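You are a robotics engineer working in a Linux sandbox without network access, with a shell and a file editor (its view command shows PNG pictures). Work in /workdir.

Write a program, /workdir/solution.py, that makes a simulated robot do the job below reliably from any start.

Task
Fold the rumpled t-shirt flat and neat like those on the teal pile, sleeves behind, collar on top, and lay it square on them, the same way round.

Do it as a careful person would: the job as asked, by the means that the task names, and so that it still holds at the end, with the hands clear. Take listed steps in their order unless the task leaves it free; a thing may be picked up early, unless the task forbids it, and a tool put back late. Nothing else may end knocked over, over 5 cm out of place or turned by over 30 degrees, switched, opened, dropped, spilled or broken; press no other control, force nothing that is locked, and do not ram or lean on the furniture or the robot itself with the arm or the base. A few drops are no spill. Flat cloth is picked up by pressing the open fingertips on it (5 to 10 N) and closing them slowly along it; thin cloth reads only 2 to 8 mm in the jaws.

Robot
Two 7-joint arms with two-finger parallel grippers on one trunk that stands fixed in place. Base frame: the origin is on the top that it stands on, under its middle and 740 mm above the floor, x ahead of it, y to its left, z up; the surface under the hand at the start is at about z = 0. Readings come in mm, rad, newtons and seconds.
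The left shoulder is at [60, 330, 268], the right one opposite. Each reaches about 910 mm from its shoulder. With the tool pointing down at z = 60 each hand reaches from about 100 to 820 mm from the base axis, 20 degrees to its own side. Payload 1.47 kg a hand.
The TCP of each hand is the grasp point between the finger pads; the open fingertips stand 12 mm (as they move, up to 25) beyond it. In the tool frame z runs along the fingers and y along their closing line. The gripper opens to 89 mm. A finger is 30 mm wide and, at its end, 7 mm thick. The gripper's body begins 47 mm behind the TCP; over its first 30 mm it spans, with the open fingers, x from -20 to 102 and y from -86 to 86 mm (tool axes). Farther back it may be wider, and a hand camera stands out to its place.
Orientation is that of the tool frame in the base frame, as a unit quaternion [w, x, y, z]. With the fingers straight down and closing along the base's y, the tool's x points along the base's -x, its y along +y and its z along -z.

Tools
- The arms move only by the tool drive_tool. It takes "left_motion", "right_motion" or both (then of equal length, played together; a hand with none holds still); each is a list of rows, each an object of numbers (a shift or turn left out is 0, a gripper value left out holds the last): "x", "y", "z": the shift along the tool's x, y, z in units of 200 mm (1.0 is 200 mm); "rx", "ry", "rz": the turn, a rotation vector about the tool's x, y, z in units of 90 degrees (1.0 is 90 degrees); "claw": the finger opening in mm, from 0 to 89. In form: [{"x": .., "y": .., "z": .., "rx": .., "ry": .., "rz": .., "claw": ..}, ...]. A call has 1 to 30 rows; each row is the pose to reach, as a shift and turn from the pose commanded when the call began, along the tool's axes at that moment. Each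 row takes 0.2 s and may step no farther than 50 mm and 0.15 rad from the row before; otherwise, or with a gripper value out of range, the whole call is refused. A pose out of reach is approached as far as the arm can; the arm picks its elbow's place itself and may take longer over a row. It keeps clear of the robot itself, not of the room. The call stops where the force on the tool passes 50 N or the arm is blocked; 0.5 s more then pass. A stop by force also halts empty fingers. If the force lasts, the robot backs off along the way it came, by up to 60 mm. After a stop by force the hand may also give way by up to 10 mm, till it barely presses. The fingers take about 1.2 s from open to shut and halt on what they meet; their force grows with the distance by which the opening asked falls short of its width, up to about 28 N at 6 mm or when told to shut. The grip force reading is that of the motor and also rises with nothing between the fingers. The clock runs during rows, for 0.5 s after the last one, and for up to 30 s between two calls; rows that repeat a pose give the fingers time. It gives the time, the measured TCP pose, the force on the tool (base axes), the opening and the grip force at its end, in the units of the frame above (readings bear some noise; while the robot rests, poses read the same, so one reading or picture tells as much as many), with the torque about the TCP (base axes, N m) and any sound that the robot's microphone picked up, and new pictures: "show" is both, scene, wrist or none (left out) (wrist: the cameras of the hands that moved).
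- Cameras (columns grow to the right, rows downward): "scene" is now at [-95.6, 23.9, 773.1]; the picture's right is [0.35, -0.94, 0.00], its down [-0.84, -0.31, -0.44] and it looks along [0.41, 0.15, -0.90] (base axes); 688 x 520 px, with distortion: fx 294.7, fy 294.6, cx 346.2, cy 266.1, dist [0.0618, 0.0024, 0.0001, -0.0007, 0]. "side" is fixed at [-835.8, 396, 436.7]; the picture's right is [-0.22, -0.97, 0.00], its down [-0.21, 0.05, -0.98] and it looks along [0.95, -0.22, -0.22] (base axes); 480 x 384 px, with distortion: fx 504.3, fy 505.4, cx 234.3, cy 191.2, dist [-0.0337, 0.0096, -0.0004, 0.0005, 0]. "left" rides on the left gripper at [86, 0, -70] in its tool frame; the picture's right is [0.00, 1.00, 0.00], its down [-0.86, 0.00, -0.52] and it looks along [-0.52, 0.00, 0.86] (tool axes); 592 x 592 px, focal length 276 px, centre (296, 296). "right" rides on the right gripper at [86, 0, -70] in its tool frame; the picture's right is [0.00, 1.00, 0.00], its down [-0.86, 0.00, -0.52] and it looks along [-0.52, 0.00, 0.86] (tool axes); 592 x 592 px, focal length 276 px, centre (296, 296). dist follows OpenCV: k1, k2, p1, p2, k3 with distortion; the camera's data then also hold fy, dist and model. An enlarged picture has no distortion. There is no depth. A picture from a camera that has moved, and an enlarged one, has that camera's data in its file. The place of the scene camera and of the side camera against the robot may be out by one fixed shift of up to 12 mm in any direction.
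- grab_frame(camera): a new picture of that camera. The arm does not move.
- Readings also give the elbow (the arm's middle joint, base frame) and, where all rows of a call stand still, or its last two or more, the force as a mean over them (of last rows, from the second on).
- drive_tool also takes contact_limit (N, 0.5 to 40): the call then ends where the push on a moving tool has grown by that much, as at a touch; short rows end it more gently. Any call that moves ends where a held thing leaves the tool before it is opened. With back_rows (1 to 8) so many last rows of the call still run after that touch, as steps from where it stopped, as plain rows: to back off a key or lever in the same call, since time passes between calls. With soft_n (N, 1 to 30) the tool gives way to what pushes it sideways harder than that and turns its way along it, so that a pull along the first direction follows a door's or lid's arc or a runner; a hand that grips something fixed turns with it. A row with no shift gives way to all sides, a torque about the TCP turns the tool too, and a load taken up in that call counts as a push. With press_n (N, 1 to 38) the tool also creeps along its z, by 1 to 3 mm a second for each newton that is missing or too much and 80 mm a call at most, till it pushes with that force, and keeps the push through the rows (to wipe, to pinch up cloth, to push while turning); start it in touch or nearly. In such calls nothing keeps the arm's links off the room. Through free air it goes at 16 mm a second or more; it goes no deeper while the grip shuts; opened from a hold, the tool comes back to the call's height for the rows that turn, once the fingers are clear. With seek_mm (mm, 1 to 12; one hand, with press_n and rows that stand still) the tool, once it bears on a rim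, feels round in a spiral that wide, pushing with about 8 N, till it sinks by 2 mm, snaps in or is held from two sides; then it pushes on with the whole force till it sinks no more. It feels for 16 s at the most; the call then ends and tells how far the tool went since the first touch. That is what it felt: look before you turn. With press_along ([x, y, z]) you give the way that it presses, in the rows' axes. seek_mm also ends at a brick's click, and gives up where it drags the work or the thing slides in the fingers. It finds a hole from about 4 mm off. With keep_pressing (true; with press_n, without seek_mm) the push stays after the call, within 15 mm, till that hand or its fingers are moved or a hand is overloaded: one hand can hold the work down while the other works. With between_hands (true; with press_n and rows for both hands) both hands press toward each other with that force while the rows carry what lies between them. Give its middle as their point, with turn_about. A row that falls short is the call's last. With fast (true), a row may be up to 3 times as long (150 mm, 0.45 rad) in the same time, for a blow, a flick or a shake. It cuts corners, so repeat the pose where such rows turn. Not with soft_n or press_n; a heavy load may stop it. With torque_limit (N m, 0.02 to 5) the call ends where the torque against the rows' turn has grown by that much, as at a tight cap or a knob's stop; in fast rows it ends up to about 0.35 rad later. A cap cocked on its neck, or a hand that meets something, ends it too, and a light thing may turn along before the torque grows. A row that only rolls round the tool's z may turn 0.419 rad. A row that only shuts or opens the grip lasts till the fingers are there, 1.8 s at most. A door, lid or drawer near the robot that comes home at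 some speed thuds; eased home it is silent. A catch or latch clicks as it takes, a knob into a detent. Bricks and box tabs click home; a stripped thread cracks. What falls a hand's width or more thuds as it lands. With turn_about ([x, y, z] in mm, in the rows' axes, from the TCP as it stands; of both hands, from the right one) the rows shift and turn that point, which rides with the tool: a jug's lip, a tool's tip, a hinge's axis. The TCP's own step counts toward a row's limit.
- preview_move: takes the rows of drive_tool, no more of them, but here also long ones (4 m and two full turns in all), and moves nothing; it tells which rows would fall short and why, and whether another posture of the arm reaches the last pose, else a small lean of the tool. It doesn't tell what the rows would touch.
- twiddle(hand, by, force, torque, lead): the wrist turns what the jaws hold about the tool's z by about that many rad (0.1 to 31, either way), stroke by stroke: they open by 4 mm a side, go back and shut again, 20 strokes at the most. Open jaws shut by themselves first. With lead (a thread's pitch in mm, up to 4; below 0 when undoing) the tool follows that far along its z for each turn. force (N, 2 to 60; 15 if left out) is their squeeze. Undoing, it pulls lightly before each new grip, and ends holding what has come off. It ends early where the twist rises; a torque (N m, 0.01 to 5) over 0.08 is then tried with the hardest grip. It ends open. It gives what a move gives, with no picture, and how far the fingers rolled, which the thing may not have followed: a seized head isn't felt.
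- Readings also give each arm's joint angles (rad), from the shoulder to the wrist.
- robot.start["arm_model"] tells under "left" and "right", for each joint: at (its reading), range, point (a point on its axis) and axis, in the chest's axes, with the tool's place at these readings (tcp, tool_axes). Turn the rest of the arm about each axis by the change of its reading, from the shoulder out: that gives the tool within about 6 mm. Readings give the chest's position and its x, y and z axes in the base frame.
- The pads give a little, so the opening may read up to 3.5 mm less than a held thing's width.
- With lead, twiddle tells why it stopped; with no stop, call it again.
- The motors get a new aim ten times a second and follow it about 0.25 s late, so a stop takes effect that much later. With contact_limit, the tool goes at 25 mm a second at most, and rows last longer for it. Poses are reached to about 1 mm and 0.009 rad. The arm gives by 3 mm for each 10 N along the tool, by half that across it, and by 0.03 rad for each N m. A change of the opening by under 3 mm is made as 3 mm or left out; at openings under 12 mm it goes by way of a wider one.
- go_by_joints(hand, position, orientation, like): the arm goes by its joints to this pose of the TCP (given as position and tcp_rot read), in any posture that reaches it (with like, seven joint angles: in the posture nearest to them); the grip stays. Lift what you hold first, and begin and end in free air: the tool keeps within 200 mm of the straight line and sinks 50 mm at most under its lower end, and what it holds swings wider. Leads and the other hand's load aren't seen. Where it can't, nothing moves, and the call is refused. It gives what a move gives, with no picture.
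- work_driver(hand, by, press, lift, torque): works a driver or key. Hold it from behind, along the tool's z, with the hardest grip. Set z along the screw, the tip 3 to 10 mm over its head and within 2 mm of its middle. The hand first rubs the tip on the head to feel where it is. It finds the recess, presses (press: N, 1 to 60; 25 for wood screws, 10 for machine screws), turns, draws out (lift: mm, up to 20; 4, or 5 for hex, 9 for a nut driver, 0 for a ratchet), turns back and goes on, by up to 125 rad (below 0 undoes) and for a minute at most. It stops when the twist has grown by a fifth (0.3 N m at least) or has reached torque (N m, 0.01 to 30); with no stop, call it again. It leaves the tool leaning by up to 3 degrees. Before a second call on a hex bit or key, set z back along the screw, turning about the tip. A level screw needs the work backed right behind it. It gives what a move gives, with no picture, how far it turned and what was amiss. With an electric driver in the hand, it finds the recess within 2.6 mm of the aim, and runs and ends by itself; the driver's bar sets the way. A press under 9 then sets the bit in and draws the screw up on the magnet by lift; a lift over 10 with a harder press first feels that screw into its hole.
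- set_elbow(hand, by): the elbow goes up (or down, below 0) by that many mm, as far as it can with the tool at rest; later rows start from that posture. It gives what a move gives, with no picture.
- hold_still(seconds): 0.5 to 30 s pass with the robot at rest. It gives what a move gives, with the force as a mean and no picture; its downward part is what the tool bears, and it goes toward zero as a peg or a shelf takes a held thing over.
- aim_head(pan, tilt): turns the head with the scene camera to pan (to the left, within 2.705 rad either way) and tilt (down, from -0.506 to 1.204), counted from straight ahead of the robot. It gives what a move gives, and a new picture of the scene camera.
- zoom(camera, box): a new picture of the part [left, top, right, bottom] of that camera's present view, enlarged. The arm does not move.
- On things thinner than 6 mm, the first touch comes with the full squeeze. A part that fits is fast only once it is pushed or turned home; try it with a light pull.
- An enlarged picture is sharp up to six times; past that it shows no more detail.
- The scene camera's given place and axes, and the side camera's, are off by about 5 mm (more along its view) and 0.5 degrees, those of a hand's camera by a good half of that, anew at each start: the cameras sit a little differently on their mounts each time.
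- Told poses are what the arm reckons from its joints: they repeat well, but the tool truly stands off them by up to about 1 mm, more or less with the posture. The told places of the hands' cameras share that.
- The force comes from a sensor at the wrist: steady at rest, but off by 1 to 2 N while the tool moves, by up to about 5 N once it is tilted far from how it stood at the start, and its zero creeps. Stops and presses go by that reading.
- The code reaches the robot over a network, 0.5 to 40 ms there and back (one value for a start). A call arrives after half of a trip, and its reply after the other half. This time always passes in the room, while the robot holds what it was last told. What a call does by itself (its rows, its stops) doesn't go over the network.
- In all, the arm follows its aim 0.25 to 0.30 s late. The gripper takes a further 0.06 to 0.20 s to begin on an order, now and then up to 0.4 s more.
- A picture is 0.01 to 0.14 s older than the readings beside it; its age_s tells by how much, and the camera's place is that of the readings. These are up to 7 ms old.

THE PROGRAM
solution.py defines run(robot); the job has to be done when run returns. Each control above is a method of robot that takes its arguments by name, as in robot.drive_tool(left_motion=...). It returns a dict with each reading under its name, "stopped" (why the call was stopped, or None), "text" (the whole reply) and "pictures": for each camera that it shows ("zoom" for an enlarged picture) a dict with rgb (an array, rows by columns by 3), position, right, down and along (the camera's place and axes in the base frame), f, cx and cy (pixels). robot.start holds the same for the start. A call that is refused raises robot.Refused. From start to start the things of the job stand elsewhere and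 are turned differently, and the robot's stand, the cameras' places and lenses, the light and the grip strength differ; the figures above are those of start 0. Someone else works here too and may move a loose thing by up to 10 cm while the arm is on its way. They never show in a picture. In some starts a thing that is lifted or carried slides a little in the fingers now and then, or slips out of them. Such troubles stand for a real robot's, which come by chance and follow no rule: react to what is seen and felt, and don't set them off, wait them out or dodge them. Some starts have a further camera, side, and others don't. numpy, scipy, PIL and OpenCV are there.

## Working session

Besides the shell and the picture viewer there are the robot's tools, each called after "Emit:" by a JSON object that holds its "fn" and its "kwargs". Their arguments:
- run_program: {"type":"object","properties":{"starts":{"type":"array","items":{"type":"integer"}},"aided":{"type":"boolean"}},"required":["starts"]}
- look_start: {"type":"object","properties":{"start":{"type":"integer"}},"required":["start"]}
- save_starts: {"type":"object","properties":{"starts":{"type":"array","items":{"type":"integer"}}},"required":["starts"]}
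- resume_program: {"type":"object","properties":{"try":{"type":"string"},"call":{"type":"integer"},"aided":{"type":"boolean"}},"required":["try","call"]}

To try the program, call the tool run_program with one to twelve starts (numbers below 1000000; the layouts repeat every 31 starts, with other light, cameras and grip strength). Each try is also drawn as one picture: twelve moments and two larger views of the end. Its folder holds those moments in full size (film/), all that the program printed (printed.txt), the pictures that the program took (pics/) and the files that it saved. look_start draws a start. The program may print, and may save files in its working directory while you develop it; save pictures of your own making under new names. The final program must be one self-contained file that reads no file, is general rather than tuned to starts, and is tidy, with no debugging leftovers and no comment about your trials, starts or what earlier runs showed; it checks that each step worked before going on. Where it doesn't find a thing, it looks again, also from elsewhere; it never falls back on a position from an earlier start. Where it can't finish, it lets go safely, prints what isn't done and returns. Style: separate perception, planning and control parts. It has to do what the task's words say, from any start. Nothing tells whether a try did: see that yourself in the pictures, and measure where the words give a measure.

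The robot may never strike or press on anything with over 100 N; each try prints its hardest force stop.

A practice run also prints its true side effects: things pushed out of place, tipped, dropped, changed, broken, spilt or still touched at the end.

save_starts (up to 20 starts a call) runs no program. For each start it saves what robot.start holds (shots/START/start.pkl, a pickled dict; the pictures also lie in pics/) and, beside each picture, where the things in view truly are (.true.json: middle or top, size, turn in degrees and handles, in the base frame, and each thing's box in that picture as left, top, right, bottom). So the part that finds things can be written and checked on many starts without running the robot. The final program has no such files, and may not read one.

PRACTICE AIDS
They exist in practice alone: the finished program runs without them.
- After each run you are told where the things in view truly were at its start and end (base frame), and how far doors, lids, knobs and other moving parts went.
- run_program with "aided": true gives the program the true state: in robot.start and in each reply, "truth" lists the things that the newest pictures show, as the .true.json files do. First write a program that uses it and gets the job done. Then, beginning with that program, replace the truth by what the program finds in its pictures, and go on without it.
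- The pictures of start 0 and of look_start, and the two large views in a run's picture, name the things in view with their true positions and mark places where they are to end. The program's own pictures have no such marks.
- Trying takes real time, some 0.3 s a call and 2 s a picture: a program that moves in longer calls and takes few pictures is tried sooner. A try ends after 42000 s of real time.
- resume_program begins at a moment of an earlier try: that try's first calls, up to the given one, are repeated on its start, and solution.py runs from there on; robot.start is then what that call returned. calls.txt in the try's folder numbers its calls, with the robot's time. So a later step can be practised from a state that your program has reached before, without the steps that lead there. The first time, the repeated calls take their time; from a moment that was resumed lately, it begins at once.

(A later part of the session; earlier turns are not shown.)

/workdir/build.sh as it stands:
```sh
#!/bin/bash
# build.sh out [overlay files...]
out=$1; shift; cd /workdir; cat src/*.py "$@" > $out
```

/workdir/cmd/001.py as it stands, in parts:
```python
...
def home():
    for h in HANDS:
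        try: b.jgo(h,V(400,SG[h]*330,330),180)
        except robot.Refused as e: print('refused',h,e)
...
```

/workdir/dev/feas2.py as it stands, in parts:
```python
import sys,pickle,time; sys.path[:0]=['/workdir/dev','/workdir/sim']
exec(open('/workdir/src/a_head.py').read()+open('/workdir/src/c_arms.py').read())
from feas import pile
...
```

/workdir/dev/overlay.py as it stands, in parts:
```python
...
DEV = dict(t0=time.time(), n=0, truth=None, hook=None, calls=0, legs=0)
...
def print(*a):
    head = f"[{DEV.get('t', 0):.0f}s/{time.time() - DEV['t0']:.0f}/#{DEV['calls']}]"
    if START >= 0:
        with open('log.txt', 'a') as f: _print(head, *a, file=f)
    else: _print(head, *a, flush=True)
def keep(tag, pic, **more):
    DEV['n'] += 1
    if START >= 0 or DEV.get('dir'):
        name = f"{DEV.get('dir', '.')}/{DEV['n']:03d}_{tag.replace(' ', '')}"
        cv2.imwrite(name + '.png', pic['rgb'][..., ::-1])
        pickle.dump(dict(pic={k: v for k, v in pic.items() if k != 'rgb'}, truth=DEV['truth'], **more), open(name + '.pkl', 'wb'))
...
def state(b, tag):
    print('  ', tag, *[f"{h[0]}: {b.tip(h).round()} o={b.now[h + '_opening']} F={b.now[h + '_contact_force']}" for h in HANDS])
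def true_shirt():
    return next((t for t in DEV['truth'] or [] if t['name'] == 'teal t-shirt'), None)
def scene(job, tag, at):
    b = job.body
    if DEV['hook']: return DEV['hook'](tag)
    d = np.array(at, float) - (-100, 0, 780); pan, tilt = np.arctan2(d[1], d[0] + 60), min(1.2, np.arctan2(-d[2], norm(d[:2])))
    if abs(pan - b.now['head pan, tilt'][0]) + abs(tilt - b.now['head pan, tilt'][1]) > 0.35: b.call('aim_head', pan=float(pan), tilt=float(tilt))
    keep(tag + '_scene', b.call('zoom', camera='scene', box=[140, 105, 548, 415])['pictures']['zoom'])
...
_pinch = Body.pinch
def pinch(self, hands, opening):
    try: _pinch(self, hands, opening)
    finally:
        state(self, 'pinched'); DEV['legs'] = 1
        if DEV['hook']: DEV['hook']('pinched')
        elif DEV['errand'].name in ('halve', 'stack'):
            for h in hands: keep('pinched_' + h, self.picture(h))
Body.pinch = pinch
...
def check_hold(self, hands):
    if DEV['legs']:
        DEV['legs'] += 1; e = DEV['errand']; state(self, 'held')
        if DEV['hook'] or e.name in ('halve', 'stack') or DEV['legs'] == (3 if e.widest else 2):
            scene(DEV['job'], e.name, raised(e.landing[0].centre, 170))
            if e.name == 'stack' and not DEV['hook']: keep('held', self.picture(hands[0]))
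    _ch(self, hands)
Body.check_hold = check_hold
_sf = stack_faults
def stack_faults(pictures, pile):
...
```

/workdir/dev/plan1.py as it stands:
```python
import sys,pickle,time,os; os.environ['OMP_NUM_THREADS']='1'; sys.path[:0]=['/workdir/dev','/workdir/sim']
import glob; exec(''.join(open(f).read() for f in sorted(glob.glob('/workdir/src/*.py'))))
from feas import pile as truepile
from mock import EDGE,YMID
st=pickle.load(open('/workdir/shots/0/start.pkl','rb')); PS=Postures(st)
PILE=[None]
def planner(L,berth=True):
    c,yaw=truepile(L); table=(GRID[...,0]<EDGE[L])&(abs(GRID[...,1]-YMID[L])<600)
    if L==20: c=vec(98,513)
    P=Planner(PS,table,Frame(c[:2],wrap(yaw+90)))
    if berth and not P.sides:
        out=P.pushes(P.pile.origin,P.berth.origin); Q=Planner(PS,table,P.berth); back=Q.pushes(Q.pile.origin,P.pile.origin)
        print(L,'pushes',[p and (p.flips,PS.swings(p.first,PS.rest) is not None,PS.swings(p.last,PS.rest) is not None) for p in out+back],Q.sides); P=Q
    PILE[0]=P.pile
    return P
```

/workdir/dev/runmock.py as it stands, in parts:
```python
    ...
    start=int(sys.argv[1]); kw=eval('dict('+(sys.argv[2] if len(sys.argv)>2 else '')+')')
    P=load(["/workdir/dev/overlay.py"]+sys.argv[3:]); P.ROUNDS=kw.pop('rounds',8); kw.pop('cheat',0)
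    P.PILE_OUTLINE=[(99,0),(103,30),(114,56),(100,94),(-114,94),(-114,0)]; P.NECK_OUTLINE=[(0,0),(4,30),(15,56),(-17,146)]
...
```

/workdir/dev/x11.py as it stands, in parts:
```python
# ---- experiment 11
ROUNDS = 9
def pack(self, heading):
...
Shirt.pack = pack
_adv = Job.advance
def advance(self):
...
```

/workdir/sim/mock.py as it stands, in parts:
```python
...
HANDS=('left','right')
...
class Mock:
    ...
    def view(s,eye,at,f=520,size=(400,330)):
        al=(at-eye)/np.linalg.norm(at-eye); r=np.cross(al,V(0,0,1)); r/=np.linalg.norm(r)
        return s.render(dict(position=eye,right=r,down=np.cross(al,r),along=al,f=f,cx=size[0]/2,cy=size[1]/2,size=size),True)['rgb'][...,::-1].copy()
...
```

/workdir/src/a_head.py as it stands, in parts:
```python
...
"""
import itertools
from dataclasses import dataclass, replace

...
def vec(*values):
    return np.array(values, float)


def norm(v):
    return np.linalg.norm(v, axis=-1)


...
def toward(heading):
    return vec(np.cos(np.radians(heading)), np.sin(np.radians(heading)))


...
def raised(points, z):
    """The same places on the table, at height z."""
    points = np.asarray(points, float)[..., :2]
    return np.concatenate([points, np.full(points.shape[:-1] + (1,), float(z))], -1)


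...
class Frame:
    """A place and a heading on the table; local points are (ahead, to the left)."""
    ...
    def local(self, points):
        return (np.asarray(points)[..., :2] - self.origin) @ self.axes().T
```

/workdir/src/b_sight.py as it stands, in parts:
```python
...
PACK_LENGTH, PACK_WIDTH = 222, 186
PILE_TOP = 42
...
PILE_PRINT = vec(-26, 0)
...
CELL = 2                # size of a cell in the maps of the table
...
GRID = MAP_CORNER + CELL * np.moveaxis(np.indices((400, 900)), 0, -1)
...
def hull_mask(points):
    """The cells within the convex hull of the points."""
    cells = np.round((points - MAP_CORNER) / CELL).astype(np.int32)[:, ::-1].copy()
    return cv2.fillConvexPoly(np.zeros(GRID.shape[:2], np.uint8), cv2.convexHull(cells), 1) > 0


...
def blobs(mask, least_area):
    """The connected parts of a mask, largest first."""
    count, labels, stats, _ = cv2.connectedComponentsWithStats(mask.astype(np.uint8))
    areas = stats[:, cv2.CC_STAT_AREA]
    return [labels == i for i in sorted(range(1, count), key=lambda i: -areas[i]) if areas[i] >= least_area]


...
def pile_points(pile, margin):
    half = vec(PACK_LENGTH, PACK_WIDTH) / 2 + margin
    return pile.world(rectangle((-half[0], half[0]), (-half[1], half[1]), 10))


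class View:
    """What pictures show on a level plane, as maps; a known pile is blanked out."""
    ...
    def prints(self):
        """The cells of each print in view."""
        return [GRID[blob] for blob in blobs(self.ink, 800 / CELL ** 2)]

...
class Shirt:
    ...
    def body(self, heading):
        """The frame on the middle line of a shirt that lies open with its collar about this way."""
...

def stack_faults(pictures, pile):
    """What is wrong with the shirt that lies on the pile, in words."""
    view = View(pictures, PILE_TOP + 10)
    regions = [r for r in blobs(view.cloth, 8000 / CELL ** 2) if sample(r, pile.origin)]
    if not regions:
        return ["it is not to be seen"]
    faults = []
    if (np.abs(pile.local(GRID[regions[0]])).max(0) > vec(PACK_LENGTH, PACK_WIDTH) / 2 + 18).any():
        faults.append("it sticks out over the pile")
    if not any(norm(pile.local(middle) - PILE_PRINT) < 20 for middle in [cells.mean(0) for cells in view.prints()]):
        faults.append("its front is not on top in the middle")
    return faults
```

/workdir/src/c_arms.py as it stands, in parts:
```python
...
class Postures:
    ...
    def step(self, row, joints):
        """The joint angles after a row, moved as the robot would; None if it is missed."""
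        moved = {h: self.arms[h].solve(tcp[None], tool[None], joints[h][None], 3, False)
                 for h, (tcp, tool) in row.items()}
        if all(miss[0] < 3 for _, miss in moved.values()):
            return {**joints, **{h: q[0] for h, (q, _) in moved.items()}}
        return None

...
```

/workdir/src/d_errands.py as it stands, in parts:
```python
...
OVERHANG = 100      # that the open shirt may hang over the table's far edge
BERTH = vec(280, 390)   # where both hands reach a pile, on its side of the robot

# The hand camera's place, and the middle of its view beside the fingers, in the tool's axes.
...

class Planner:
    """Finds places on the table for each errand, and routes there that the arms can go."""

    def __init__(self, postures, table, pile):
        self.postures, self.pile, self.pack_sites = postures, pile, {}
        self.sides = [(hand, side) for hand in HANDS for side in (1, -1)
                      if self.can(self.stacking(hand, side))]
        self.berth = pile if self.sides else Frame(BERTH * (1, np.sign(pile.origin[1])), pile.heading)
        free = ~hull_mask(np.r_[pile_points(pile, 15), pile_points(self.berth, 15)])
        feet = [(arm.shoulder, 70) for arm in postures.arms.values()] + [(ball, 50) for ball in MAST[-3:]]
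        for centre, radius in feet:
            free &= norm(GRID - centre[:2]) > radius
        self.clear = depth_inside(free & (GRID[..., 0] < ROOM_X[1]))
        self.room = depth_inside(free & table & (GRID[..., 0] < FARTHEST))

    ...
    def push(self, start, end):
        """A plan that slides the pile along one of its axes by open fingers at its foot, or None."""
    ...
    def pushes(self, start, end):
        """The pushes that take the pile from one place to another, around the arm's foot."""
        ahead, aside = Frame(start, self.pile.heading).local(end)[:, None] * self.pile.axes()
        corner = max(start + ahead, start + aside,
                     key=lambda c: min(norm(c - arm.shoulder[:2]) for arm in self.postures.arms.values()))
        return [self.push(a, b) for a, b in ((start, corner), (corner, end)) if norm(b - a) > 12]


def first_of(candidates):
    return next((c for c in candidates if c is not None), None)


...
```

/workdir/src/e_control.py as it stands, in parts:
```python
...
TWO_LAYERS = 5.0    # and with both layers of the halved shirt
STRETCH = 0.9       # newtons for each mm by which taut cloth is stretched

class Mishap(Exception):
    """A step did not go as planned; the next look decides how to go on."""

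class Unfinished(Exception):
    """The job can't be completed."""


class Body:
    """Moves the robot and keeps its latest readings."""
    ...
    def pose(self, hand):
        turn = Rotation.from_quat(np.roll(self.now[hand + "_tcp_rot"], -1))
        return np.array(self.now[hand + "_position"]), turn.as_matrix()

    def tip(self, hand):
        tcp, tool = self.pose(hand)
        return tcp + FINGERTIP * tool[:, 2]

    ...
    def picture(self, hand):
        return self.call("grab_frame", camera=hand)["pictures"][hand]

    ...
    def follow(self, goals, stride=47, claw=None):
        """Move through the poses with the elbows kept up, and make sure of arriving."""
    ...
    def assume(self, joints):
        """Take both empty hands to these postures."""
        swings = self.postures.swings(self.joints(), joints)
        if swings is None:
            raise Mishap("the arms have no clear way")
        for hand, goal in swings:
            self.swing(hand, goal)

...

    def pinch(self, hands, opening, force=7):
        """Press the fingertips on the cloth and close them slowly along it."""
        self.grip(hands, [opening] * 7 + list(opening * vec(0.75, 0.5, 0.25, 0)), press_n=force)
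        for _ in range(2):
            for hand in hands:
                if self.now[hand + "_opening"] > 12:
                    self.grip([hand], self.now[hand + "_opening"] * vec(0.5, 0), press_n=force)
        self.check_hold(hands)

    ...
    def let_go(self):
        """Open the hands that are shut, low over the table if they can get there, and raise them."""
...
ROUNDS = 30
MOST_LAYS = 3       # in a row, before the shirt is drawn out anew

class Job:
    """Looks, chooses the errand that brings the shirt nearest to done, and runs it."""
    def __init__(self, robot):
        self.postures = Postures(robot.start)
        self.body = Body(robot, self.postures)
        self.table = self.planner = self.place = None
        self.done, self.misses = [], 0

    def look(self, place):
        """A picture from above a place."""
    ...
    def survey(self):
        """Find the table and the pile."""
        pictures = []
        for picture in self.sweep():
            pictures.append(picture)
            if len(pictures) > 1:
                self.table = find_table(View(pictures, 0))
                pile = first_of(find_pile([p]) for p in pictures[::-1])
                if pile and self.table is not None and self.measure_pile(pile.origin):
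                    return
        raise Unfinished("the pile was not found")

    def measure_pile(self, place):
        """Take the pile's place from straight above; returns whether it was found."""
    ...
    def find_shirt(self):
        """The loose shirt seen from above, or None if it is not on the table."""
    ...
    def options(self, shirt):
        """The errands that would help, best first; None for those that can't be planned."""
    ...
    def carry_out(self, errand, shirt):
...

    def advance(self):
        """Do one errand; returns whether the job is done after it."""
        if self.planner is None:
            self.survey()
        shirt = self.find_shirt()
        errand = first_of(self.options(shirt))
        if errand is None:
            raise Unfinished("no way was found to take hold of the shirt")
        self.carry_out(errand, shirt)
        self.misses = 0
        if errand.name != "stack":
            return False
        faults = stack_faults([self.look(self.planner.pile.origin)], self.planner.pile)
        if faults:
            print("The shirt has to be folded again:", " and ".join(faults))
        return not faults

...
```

```bash
cd /workdir; python - <<'EOF'
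s=open('src/d_errands.py').read()
s=s.replace('''BERTH = vec(280, 390)   # where both hands reach a pile, on its side of the robot
''','')
s=s.replace('''class Planner:''','''def berth_for(pile):
    """The nearest place at which both hands reach a pile that stands too far to one side."""
    across, y = toward(pile.heading + 90), np.copysign(390, pile.origin[1])
    x = pile.origin[0] + (y - pile.origin[1]) * across[0] / across[1]
    return Frame(vec(np.clip(x, 280, 340), y), pile.heading)


class Planner:''')
s=s.replace('''        self.berth = pile if self.sides else Frame(BERTH * (1, np.sign(pile.origin[1])), pile.heading)
        free = ~hull_mask(np.r_[pile_points(pile, 15), pile_points(self.berth, 15)])
''','''        self.berth = pile if self.sides else berth_for(pile)
        self.reserved = hull_mask(np.r_[pile_points(pile, 15), pile_points(self.berth, 15)])
        free = ~self.reserved
''')
s=s.replace('''        return [self.push(a, b) for a, b in ((start, corner), (corner, end)) if norm(b - a) > 12]''',
'''        return filter(None, (self.push(a, b) for a, b in ((start, corner), (corner, end)) if norm(b - a) > 15))''')
open('src/d_errands.py','w').write(s)

s=open('src/b_sight.py').read()
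a=s.index("def stack_faults")
s=s[:a]+'''class Stack:
    """The pile with the folded shirt on it."""

    def __init__(self, picture, near):
        self.view = View([picture], PILE_TOP + 10)
        regions = [GRID[region] for region in blobs(self.view.cloth, 20000 / CELL ** 2)]
        self.cells = min(regions, key=lambda cells: norm(cells.mean(0) - near), default=None)

    def faults(self, pile):
        """What is wrong with the shirt, in words."""
        if self.cells is None:
            return ["it is not to be seen"]
        faults = []
        if (np.abs(pile.local(self.cells)).max(0) > vec(PACK_LENGTH, PACK_WIDTH) / 2 + 18).any():
            faults.append("it sticks out over the pile")
        if not any(norm(pile.local(cells.mean(0)) - PILE_PRINT) < 20 for cells in self.view.prints()):
            faults.append("its front is not on top in the middle")
        return faults

'''
open('src/b_sight.py','w').write(s)

s=open('src/e_control.py').read()
s=s.replace("self.table = self.planner = self.place = None","self.table = self.planner = self.place = self.home = None")
a=s.index("    def advance(self):")
s=s[:a]+'''    def slide_pile(self, start, end):
        for plan in self.planner.pushes(start, end):
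            self.body.assume(plan.first)
            self.body.follow(sum(plan.legs, []), 20, PUSHING)

    def fetch_pile(self):
        """Slide the pile to where both hands reach it."""
        pile, berth = self.planner.pile, self.planner.berth
        self.home = self.home or pile
        self.slide_pile(pile.origin, berth.origin)
        if not self.measure_pile(berth.origin):
            self.survey()

    def restore_pile(self):
        """Slide the pile back if it was fetched; returns whether it is in its place."""
        if self.home is None:
            return True
        between = (self.home.origin + self.planner.pile.origin) / 2
        cells = Stack(self.look(between), between).cells
        if cells is None:
            raise Mishap("the pile is not to be seen")
        if norm(cells.mean(0) - self.home.origin) < 30:
            return True
        self.slide_pile(cells.mean(0), self.home.origin)
        return False

    def advance(self):
        """Do one errand; returns whether the shirt lies neatly on the pile after it."""
        if self.planner is None:
            self.survey()
        shirt = self.find_shirt()
        if shirt and not self.planner.sides and not self.planner.reserved[shirt.region].any():
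            self.fetch_pile()
            return False
        errand = first_of(self.options(shirt))
        if errand is None:
            raise Mishap("no way was found to take hold of the shirt")
        self.carry_out(errand, shirt)
        self.misses = 0
        if errand.name != "stack":
            return False
        pile = self.planner.pile
        faults = Stack(self.look(pile.origin), pile.origin).faults(pile)
        if faults:
            print("The shirt has to be folded again:", " and ".join(faults))
        return not faults

    def persist(self, step, tries):
        """Repeat a step till it reports success; returns whether it did."""
        self.misses = 0
        for _ in range(tries):
            try:
                if step():
                    return True
            except Mishap as mishap:
                print("A step went wrong:", mishap)
                self.misses += 1
                with contextlib.suppress(Mishap):
                    self.body.let_go()
                if self.misses == MOST_MISSES:
                    break
        return False


def run(robot):
    job = Job(robot)
    if job.persist(job.advance, ROUNDS):
        print("The shirt lies folded on the pile.")
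    else:
        print("Not done: the shirt is not folded neatly on the pile.")
    if not job.persist(job.restore_pile, 4):
        print("Not done: the pile is not back in its place.")

'''
s=s.replace('''class Unfinished(Exception):
    """The job can't be completed."""


''','')
s=s.replace('raise Unfinished("the pile was not found")','raise Mishap("the pile was not found")')
s=s.replace('''MOST_LAYS = 3 ''','''MOST_MISSES = 7     # in a row, before the job is given up
MOST_LAYS = 3 ''')
s=s.replace('''STRETCH = 0.9 ''','''PUSHING = 70        # opening for sliding the pile
STRETCH = 0.9 ''')
open('src/e_control.py','w').write(s)
s=open('src/a_head.py').read()
s=s.replace("import itertools\n","import contextlib\nimport itertools\n")
open('src/a_head.py','w').write(s)

s=open('dev/overlay.py').read()
s=s.replace('''def pinch(self, hands, opening):
    try: _pinch(self, hands, opening)''','''def pinch(self, hands, opening, force=7):
    try: _pinch(self, hands, opening, force)''')
s=s.replace("elif DEV['errand'].name in ('halve', 'stack'):\n            for h in hands","elif DEV['errand'].name in ('stack',):\n            for h in hands")
s=s.replace('''        if DEV['hook'] or e.name in ('halve', 'stack') or DEV['legs'] == (3 if e.widest else 2):''','''        if DEV['hook'] or e.name == 'stack' or (e.name == 'halve' and DEV['legs'] in (3, 6)):''')
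a=s.index("_sf = stack_faults")
s=s[:a]+'''_sf = Stack.faults
def faults(self, pile):
    r = _sf(self, pile); t = true_shirt(); print('STACKED', r, t)
    if self.cells is not None: print('   seen extent', pile.local(self.cells).min(0).round(), pile.local(self.cells).max(0).round(), 'prints', [pile.local(c.mean(0)).round() for c in self.view.prints()])
    if t: print('   local corners', pile.local(np.array(t.get('corners', [[0, 0]]))).round().tolist(), 'neck', pile.local(np.array(t['neck'])).round(), 'own', pile.local(np.array(t['own_corners'])).round().tolist())
    scene(DEV['job'], 'final', raised(pile.origin, 50))
    if not DEV['hook']:
        b = DEV['job'].body
        for h in HANDS: keep('final_' + h, b.picture(h))
    return r
Stack.faults = faults
_hanging = hanging
def hanging(picture, left, right):
    r = _hanging(picture, left, right); print('      hanging', r); keep('hang', picture, left=left, right=right); return r
_adj = Job.adjust
def adjust(self, e):
    e = _adj(self, e); print('      fitted', e.landing[0].centre.round(), e.landing[-3].centre.round(), round(e.landing[0].heading), round(e.landing[0].gap)); return e
Job.adjust = adjust
_slide = Job.slide_pile
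def slide_pile(self, a, b):
    print('SLIDE', a.round(), b.round()); _slide(self, a, b); state(self.body, 'slid')
Job.slide_pile = slide_pile
'''
s=s.replace('''print('  ', tag, *[f"{h[0]}: {b.tip(h).round()} o=''','''print('  ', tag, *[f"{h[0]}: {b.tip(h).round()} z={b.pose(h)[1][:, 2].round(2)} o=''')
open('dev/overlay.py','w').write(s)
s=open('dev/x11.py').read()
s=s[:s.index('_adv = Job.advance')].replace('ROUNDS = 9','ROUNDS = 12')
open('dev/x13.py','w').write(s)
s=open('dev/plan1.py').read()
s=s.replace("out=P.pushes(P.pile.origin,P.berth.origin)","out=list(P.pushes(P.pile.origin,P.berth.origin))").replace("back=Q.pushes(Q.pile.origin,P.pile.origin)","back=list(Q.pushes(Q.pile.origin,P.pile.origin))")
open('dev/plan1.py','w').write(s)
EOF
sed -n 186,215p sim/mock.py; (timeout 500 python dev/runmock.py 1 "rounds=4,lg=20,state=ctl.flat((400,150),0,True)" dev/x13.py > /tmp/c0.txt 2>&1 & timeout 500 python dev/runmock.py 30 "rounds=3,lg=20" dev/x13.py > /tmp/c1.txt 2>&1; wait); grep -v "held\|truth" /tmp/c0.txt | cut -c1-200;  grep -v "held\|truth" /tmp/c1.txt | cut -c1-200
```

```text
    def set_elbow(s,hand,by):
        H=s.h[hand]; H.q=H.k.ik(H.cp,H.cR,H.q,swivel=0)[0]; return s.hold_still(1)
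    def hold_still(s,seconds):
        for _ in range(int(seconds*100)): s.tick({})
        return s.reply()
    def aim_head(s,pan,tilt):
        if abs(pan)>2.705 or not -.506<=tilt<=1.204: raise Refused('head')
        s.head=[pan,tilt]; s.hold_still(0.7); return s.reply(cams=['scene'])
    def grab_frame(s,camera): return s.reply(cams=[camera])
    def zoom(s,camera,box):
        c=s.cam(camera); k=688/(box[2]-box[0]); c.pop('dist',None); c.update(f=c['f']*k,cx=(c['cx']-box[0])*k,cy=(c['cy']-box[1])*k,size=(688,int((box[3]-box[1])*k))); c.pop('fy',None)
        r=s.reply(); r['pictures']={'zoom':s.render(c)}; return r
    def cam(s,n):
        if n=='scene':
            c={k:v for k,v in s.st['pictures']['scene'].items() if k!='rgb'}; R=Rz(np.degrees(s.head[0]))@Ry(np.degrees(s.head[1]))
            c.update(position=V(-160,0,857.2)+R@V(105.8,0,25.1),right=-R[:,1],down=-R[:,2],along=R[:,0],size=(688,520)); c.pop('dist',None); c['dist']=[0,0,0,0,0]; return c
        H=s.h[n]; a=np.radians(31.2)
        return dict(position=H.p+H.R@V(86,0,-70),right=H.R[:,1],down=H.R@V(-np.cos(a),0,-np.sin(a)),along=H.R@V(-np.sin(a),0,np.cos(a)),f=276.,cx=296.,cy=296.,size=(592,592),own=n)
    def reply(s,cams=()):
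        r={'stopped':None,'text':'','t':round(s.t,1),'chest position':s.st['chest position'],'chest axes':s.st['chest axes'],'head pan, tilt':list(s.head)}
        for h,H in s.h.items():
            r.update({h+'_position':H.p.round(1).tolist(),h+'_tcp_rot':R2q(H.R),h+'_contact_force':(H.F+s.rng.normal(0,.25,3)).round(1).tolist(),h+'_opening':round(float(H.w),1),h+'_finger_force':0.,h+'_joint angles':H.q.round(3).tolist(),h+'_elbow':H.k.fk(H.q)[2][3].round(1).tolist()})
        r['pictures']={n:s.render(s.cam(n)) for n in cams}
        if s.aided and cams: r['truth']=[s.truth()]
        return r
    def pt(s,a,l): return s.c.X[s.c.at(a,l),:3].astype(float)
    def truth(s):
        X=s.c.X[:,:3]
        return dict(name='teal t-shirt',centre=X.mean(0).round().tolist(),own_corners=[s.pt(*p).round().tolist() for p in((-160,0),(160,0),(263,297),(-263,297))],neck=s.pt(0,397).round().tolist(),top_z=round(float(X[:,2].max())),lies_open=0)
    def render(s,cam,debug=False):
[21s/3/#11] pile (array([ 290.1, -230.7]), np.float64(2.4), [('left', 1), ('right', 1)]) []
[32s/5/#16] shirt (picture 5) at [398. 150.] area 1402 seen 1.00 len 512
[32s/5/#16]       shoulders [[563.0, 277.0], [564.0, 24.0]]
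[32s/5/#16]       hem [[207.0, 11.0], [213.0, 293.0]]
[32s/5/#16]    an option has no plan
[32s/5/#16]    an option has no plan
[32s/6/#16] ERRAND draw out 0 ('left',) pinch [487. -88.   0.] -85 0 landing [311. 456. 550.] [311. -39.  25.] -90 {'left': 0}
[39s/8/#20]    pinched l: [487. -88.   3.] z=[-0. -0. -1.] o=3.4 F=[0.1, -0.2, 7.3] r: [ 380. -400.  385.] z=[-0.  0. -1.] o=88.8 F=[0.0, 0.4, 0.3]
[60s/16/#32] shirt (picture 6) at [308. 197.] area 677 seen 0.92 len 482
[60s/16/#32]       shoulders None
[60s/16/#32]       hem None
[60s/18/#32] ERRAND spread 0 ('left', 'right') pinch [334. 196.   0.] 82 448 landing [539. 167. 320.] [254. 167.  25.] 90 {'left': 1, 'right': 0}
[70s/21/#38]    pinched l: [364. 418.   3.] z=[-0. -0. -1.] o=3.9 F=[0.2, 0.5, 7.2] r: [303. -26.   3.] z=[-0.  0. -1.] o=4.3 F=[0.1, -0.1, 6.9]
[74s/23/#40]    stopped: stopped: contact limit
[75s/24/#41]       fitted [539. 167. 320.] [254. 167.  25.] 90 466
[91s/28/#53] shirt (picture 7) at [386. 166.] area 1024 seen 1.00 len 525
[91s/28/#53]       shoulders None
[91s/29/#53]       hem [[523.0, 296.0], [506.0, 14.0]]
[91s/31/#53] ERRAND lay -1 ('left', 'right') pinch [514. 155.   0.] 87 283 landing [575.  88. 432.] [178.  88.  25.] 90 {'left': 0, 'right': 0}
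[100s/33/#60]    pinched l: [523. 297.   3.] z=[ 0.  0. -1.] o=3.8 F=[-0.2, -0.0, 7.1] r: [506.  14.   3.] z=[-0. -0. -1.] o=4.3 F=[-0.1, 0.0, 7.2]
[104s/35/#62]    stopped: stopped: contact limit
[106s/36/#64]       hanging (np.int64(390), np.True_)
[106s/37/#64]       fitted [553.  88. 410.] [178.  88.  25.] 90 280
[120s/42/#75] shirt (picture 9) at [331.  79.] area 1369 seen 0.99 len 509
[120s/42/#75]       body ([251.0, 90.0], 1)
[120s/42/#75]       print_in [146.0, -0.0]
[120s/42/#75]       fold_line ([322.0, 91.0], 1)
[120s/44/#75] ERRAND halve -1 ('left', 'right') pinch [322.  91.   0.] 91 245 landing [442. 108. 265.] [230. 108.  12.] 90 {'left': 1, 'right': 1}
[131s/46/#82]    pinched l: [320. 213.   3.] z=[-0. -0. -1.] o=3.9 F=[-0.3, -0.0, 7.0] r: [324. -31.   3.] z=[-0. -0. -1.] o=3.9 F=[-0.3, -0.0, 6.9]
[135s/48/#84]    stopped: stopped: contact limit
[135s/48/#85]       fitted [442. 108. 265.] [230. 108.  12.] 90 243
[143s/52/#90] Not done: the shirt is not folded neatly on the pile.
{'x': (-486, -206), 'y': (43, 44), 'z': (2, 18), 'neck': [-339.0, 142.0, 2.0]}
[22s/6/#10] pile (array([264.8, 497.8]), np.float64(-148.8), []) []
[23s/6/#12] shirt (picture 4) at [327. 247.] area 395 seen 1.00 len 256
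[23s/7/#12]       shoulders None
[23s/7/#12]       hem None
[23s/7/#12]    an option has no plan
[23s/7/#12] ERRAND draw out 0 ('right',) pinch [430. 249.   0.] 40 0 landing [ 238. -264.  550.] [407. 202.  25.] 70 {'right': 0}
[35s/10/#19]    pinched l: [380. 400. 385.] z=[-0. -0. -1.] o=88.8 F=[0.3, -0.2, -0.3] r: [430. 249.   3.] z=[ 0.  0. -1.] o=3.6 F=[-0.1, 0.1, 6.8]
[54s/16/#28] SLIDE [265. 498.] [330. 390.]
   MOCK t=62.6 left presses 73 N
[67s/17/#34]    slid l: [253. 517. 180.] z=[ 0.21 -0.35 -0.91] o=70.0 F=[-0.4, 0.0, -0.2] r: [ 380. -400.  385.] z=[ 0. -0. -1.] o=89.0 F=[0.4, -0.3, 0.2]
[79s/18/#39] pile (array([264.6, 497.1]), np.float64(-149.1), []) []
[84s/19/#43] SLIDE [265. 497.] [329. 390.]
   MOCK t=92.7 left presses 73 N
[97s/20/#49]    slid l: [252. 518. 180.] z=[ 0.21 -0.35 -0.91] o=70.0 F=[0.0, -0.3, -0.0] r: [ 380. -400.  385.] z=[ 0. -0. -1.] o=89.0 F=[0.1, 0.0, -0.0]
[109s/22/#54] pile (array([265. , 496.6]), np.float64(-149.1), []) []
[109s/22/#54] Not done: the shirt is not folded neatly on the pile.
{'x': (-591, -414), 'y': (114, 277), 'z': (2, 19), 'neck': [-417.0, 260.0, 10.0]}
```

```bash
cd /workdir; cp -r src old/src_v5; ./build.sh solution.py dev/overlay.py dev/model.py dev/x13.py; python -c "import ast;ast.parse(open('solution.py').read())"
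```

```text
(no output)
```

Emit:
{"fn": "run_program", "kwargs": {"starts": [62,32,157,34,40,137,46,56,60,135,92,50], "aided": true}}

```text
start 62: the program ran to its end; ended at 517 s after 252 calls; force stops 0; side effects: none; picture: runs/013_start62/film.png
truly, at the start (base frame, mm): teal t-shirt middle [209.0, 155.0, 26.0], its own corners (two of the hem, then the upper outer ends) [[226.0, 148.0, 1.0], [194.0, 206.0, 1.0], [173.0, 243.0, 5.0], [273.0, 79.0, 1.0]], the middle of its top edge [212.0, 270.0, 1.0], 24% lying open; folded teal t-shirt middle [239.0, -53.0, 31.0], turned -84.0 degrees; folded teal t-shirt middle [241.0, -58.0, 10.0], turned -87.0 degrees
truly, at the end (base frame, mm): teal t-shirt middle [266.0, 363.0, 14.0], its own corners (two of the hem, then the upper outer ends) [[317.0, 168.0, 6.0], [328.0, 199.0, 2.0], [270.0, 547.0, 10.0], [282.0, 509.0, 20.0]], the middle of its top edge [359.0, 498.0, 19.0], 30% lying open; folded teal t-shirt middle [239.0, -53.0, 31.0], turned -84.0 degrees; folded teal t-shirt middle [241.0, -58.0, 10.0], turned -87.0 degrees

start 32: the program ran to its end; ended at 455 s after 243 calls; force stops 0; side effects: none; picture: runs/013_start32/film.png
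truly, at the start (base frame, mm): teal t-shirt middle [169.0, -30.0, 26.0], its own corners (two of the hem, then the upper outer ends) [[183.0, -43.0, 1.0], [172.0, 23.0, 1.0], [165.0, 64.0, 5.0], [204.0, -122.0, 1.0]], the middle of its top edge [210.0, 77.0, 1.0], 24% lying open; folded teal t-shirt middle [290.0, -231.0, 31.0], turned -88.0 degrees; folded teal t-shirt middle [289.0, -239.0, 10.0], turned -91.0 degrees
truly, at the end (base frame, mm): teal t-shirt middle [267.0, -241.0, 52.0], its own corners (two of the hem, then the upper outer ends) [[357.0, -197.0, 49.0], [321.0, -257.0, 47.0], [307.0, -221.0, 42.0], [266.0, -255.0, 60.0]], the middle of its top edge [398.0, -207.0, 46.0], 33% lying open; folded teal t-shirt middle [290.0, -231.0, 31.0], turned -88.0 degrees; folded teal t-shirt middle [289.0, -239.0, 10.0], turned -91.0 degrees

start 157: the program ran to its end; ended at 688 s after 345 calls; force stops 0; side effects: none; picture: runs/013_start157/film.png
truly, at the start (base frame, mm): teal t-shirt middle [298.0, 14.0, 26.0], its own corners (two of the hem, then the upper outer ends) [[284.0, 27.0, 1.0], [293.0, -39.0, 1.0], [299.0, -81.0, 5.0], [266.0, 107.0, 1.0]], the middle of its top edge [253.0, -92.0, 1.0], 24% lying open; folded teal t-shirt middle [318.0, 348.0, 31.0], turned 90.0 degrees; folded teal t-shirt middle [319.0, 357.0, 10.0], turned 88.0 degrees
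truly, at the end (base frame, mm): teal t-shirt middle [329.0, -45.0, 15.0], its own corners (two of the hem, then the upper outer ends) [[381.0, 113.0, 2.0], [303.0, -10.0, 18.0], [324.0, -302.0, 10.0], [294.0, 52.0, 6.0]], the middle of its top edge [273.0, -62.0, 39.0], 41% lying open; folded teal t-shirt middle [318.0, 348.0, 31.0], turned 90.0 degrees; folded teal t-shirt middle [319.0, 357.0, 10.0], turned 88.0 degrees

start 34: the program ran to its end; ended at 0 s after 0 calls; force stops 0; side effects: none; picture: runs/013_start34/film.png
truly, at the start (base frame, mm): teal t-shirt middle [175.0, -67.0, 26.0], its own corners (two of the hem, then the upper outer ends) [[161.0, -54.0, 1.0], [169.0, -120.0, 1.0], [175.0, -162.0, 5.0], [144.0, 26.0, 1.0]], the middle of its top edge [129.0, -173.0, 1.0], 24% lying open; folded teal t-shirt middle [270.0, 149.0, 31.0], turned 98.0 degrees; folded teal t-shirt middle [268.0, 152.0, 10.0], turned 95.0 degrees
truly, at the end (base frame, mm): teal t-shirt middle [175.0, -67.0, 26.0], its own corners (two of the hem, then the upper outer ends) [[161.0, -54.0, 1.0], [169.0, -120.0, 1.0], [175.0, -162.0, 5.0], [144.0, 26.0, 1.0]], the middle of its top edge [129.0, -173.0, 1.0], 24% lying open; folded teal t-shirt middle [270.0, 149.0, 31.0], turned 98.0 degrees; folded teal t-shirt middle [268.0, 152.0, 10.0], turned 95.0 degrees

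start 40: the program ran to its end; ended at 641 s after 332 calls; force stops 0; side effects: none; picture: runs/013_start40/film.png
truly, at the start (base frame, mm): teal t-shirt middle [317.0, -289.0, 26.0], its own corners (two of the hem, then the upper outer ends) [[300.0, -283.0, 1.0], [335.0, -340.0, 1.0], [357.0, -375.0, 5.0], [250.0, -217.0, 1.0]], the middle of its top edge [320.0, -404.0, 1.0], 24% lying open; folded teal t-shirt middle [202.0, 82.0, 31.0], turned 84.0 degrees; folded teal t-shirt middle [204.0, 96.0, 10.0], turned 81.0 degrees
truly, at the end (base frame, mm): teal t-shirt middle [421.0, -30.0, 16.0], its own corners (two of the hem, then the upper outer ends) [[441.0, 247.0, 2.0], [469.0, -18.0, 5.0], [425.0, -242.0, 6.0], [386.0, -15.0, 1.0]], the middle of its top edge [438.0, -94.0, 2.0], 33% lying open; folded teal t-shirt middle [202.0, 82.0, 31.0], turned 84.0 degrees; folded teal t-shirt middle [204.0, 96.0, 10.0], turned 81.0 degrees

start 137: the program ran to its end; ended at 655 s after 321 calls; force stops 0; side effects: none; picture: runs/013_start137/film.png
truly, at the start (base frame, mm): teal t-shirt middle [269.0, 97.0, 26.0], its own corners (two of the hem, then the upper outer ends) [[250.0, 98.0, 1.0], [300.0, 54.0, 1.0], [332.0, 26.0, 5.0], [184.0, 147.0, 1.0]], the middle of its top edge [304.0, -12.0, 1.0], 24% lying open; folded teal t-shirt middle [264.0, 410.0, 31.0], turned 108.0 degrees; folded teal t-shirt middle [262.0, 414.0, 10.0], turned 105.0 degrees
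truly, at the end (base frame, mm): teal t-shirt middle [242.0, 9.0, 14.0], its own corners (two of the hem, then the upper outer ends) [[233.0, 149.0, 25.0], [322.0, 2.0, 5.0], [258.0, -180.0, 1.0], [332.0, 175.0, 9.0]], the middle of its top edge [248.0, 68.0, 20.0], 31% lying open; folded teal t-shirt middle [264.0, 410.0, 31.0], turned 108.0 degrees; folded teal t-shirt middle [262.0, 414.0, 10.0], turned 105.0 degrees

start 46: the program ran to its end; ended at 714 s after 369 calls; force stops 0; side effects: none; picture: runs/013_start46/film.png
truly, at the start (base frame, mm): teal t-shirt middle [267.0, -299.0, 26.0], its own corners (two of the hem, then the upper outer ends) [[251.0, -289.0, 1.0], [273.0, -352.0, 1.0], [287.0, -392.0, 5.0], [217.0, -213.0, 1.0]], the middle of its top edge [244.0, -412.0, 1.0], 23% lying open; folded teal t-shirt middle [229.0, 46.0, 31.0], turned 114.0 degrees; folded teal t-shirt middle [227.0, 55.0, 10.0], turned 112.0 degrees
truly, at the end (base frame, mm): teal t-shirt middle [308.0, -306.0, 15.0], its own corners (two of the hem, then the upper outer ends) [[372.0, -120.0, 9.0], [333.0, -126.0, 2.0], [400.0, -329.0, 10.0], [352.0, -409.0, 1.0]], the middle of its top edge [262.0, -493.0, 5.0], 37% lying open

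start 56: the program ran to its end; ended at 561 s after 267 calls; force stops 0; side effects: none; picture: runs/013_start56/film.png
truly, at the start (base frame, mm): teal t-shirt middle [339.0, -126.0, 26.0], its own corners (two of the hem, then the upper outer ends) [[321.0, -120.0, 1.0], [358.0, -176.0, 1.0], [382.0, -211.0, 5.0], [269.0, -56.0, 1.0]], the middle of its top edge [345.0, -241.0, 1.0], 24% lying open; folded teal t-shirt middle [272.0, 210.0, 31.0], turned 120.0 degrees; folded teal t-shirt middle [269.0, 221.0, 10.0], turned 118.0 degrees
truly, at the end (base frame, mm): teal t-shirt middle [259.0, -259.0, 13.0], its own corners (two of the hem, then the upper outer ends) [[228.0, -38.0, 2.0], [311.0, -140.0, 2.0], [251.0, -384.0, 1.0], [403.0, -254.0, 3.0]], the middle of its top edge [255.0, -376.0, 11.0], 41% lying open; folded teal t-shirt middle [272.0, 210.0, 31.0], turned 120.0 degrees; folded teal t-shirt middle [269.0, 221.0, 10.0], turned 118.0 degrees

start 60: the program ran to its end; ended at 311 s after 174 calls; force stops 0; side effects: none; picture: runs/013_start60/film.png
truly, at the start (base frame, mm): teal t-shirt middle [257.0, -202.0, 26.0], its own corners (two of the hem, then the upper outer ends) [[243.0, -189.0, 1.0], [251.0, -255.0, 1.0], [257.0, -297.0, 5.0], [226.0, -109.0, 1.0]], the middle of its top edge [211.0, -308.0, 1.0], 24% lying open; folded teal t-shirt middle [240.0, 135.0, 31.0], turned 103.0 degrees; folded teal t-shirt middle [238.0, 137.0, 10.0], turned 101.0 degrees
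truly, at the end (base frame, mm): teal t-shirt middle [244.0, 140.0, 55.0], its own corners (two of the hem, then the upper outer ends) [[193.0, 68.0, 48.0], [132.0, 140.0, 43.0], [211.0, 126.0, 43.0], [241.0, 170.0, 63.0]], the middle of its top edge [160.0, 102.0, 54.0], 29% lying open; folded teal t-shirt middle [240.0, 135.0, 31.0], turned 103.0 degrees; folded teal t-shirt middle [238.0, 137.0, 10.0], turned 101.0 degrees

start 135: the program ran to its end; ended at 725 s after 344 calls; force stops 0; side effects: none; picture: runs/013_start135/film.png
truly, at the start (base frame, mm): teal t-shirt middle [319.0, 130.0, 26.0], its own corners (two of the hem, then the upper outer ends) [[302.0, 140.0, 1.0], [326.0, 77.0, 1.0], [341.0, 38.0, 5.0], [266.0, 214.0, 1.0]], the middle of its top edge [300.0, 17.0, 1.0], 24% lying open; folded teal t-shirt middle [195.0, 499.0, 31.0], turned 84.0 degrees; folded teal t-shirt middle [197.0, 512.0, 10.0], turned 82.0 degrees
truly, at the end (base frame, mm): teal t-shirt middle [249.0, -40.0, 11.0], its own corners (two of the hem, then the upper outer ends) [[210.0, -271.0, 3.0], [370.0, -45.0, 2.0], [221.0, 239.0, 8.0], [213.0, -254.0, 17.0]], the middle of its top edge [166.0, -5.0, 2.0], 41% lying open; folded teal t-shirt middle [196.0, 497.0, 31.0], turned 86.0 degrees; folded teal t-shirt middle [214.0, 491.0, 10.0], turned 86.0 degrees

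start 92: the program ran to its end; ended at 679 s after 367 calls; force stops 0; side effects: none; picture: runs/013_start92/film.png
truly, at the start (base frame, mm): teal t-shirt middle [296.0, 214.0, 26.0], its own corners (two of the hem, then the upper outer ends) [[277.0, 215.0, 1.0], [325.0, 169.0, 1.0], [356.0, 140.0, 5.0], [212.0, 267.0, 1.0]], the middle of its top edge [327.0, 103.0, 1.0], 24% lying open; folded teal t-shirt middle [265.0, 497.0, 31.0], turned 121.0 degrees; folded teal t-shirt middle [263.0, 508.0, 10.0], turned 119.0 degrees
truly, at the end (base frame, mm): teal t-shirt middle [353.0, 12.0, 10.0], its own corners (two of the hem, then the upper outer ends) [[312.0, -131.0, 7.0], [287.0, 161.0, 1.0], [346.0, 188.0, 7.0], [303.0, -128.0, 3.0]], the middle of its top edge [230.0, 12.0, 2.0], 49% lying open; folded teal t-shirt middle [280.0, 482.0, 31.0], turned 120.0 degrees; folded teal t-shirt middle [292.0, 469.0, 10.0], turned 120.0 degrees

start 50: the program ran to its end; ended at 480 s after 219 calls; force stops 0; side effects: none; picture: runs/013_start50/film.png
truly, at the start (base frame, mm): teal t-shirt middle [209.0, 2.0, 26.0], its own corners (two of the hem, then the upper outer ends) [[224.0, -10.0, 1.0], [207.0, 55.0, 1.0], [195.0, 95.0, 5.0], [253.0, -87.0, 1.0]], the middle of its top edge [239.0, 113.0, 1.0], 24% lying open; folded teal t-shirt middle [275.0, -250.0, 31.0], turned -84.0 degrees; folded teal t-shirt middle [277.0, -254.0, 10.0], turned -86.0 degrees
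truly, at the end (base frame, mm): teal t-shirt middle [316.0, 200.0, 17.0], its own corners (two of the hem, then the upper outer ends) [[246.0, 55.0, 2.0], [357.0, 26.0, 16.0], [347.0, 339.0, 1.0], [331.0, 179.0, 1.0]], the middle of its top edge [351.0, 352.0, 11.0], 34% lying open; folded teal t-shirt middle [275.0, -250.0, 31.0], turned -84.0 degrees; folded teal t-shirt middle [277.0, -254.0, 10.0], turned -86.0 degrees
```

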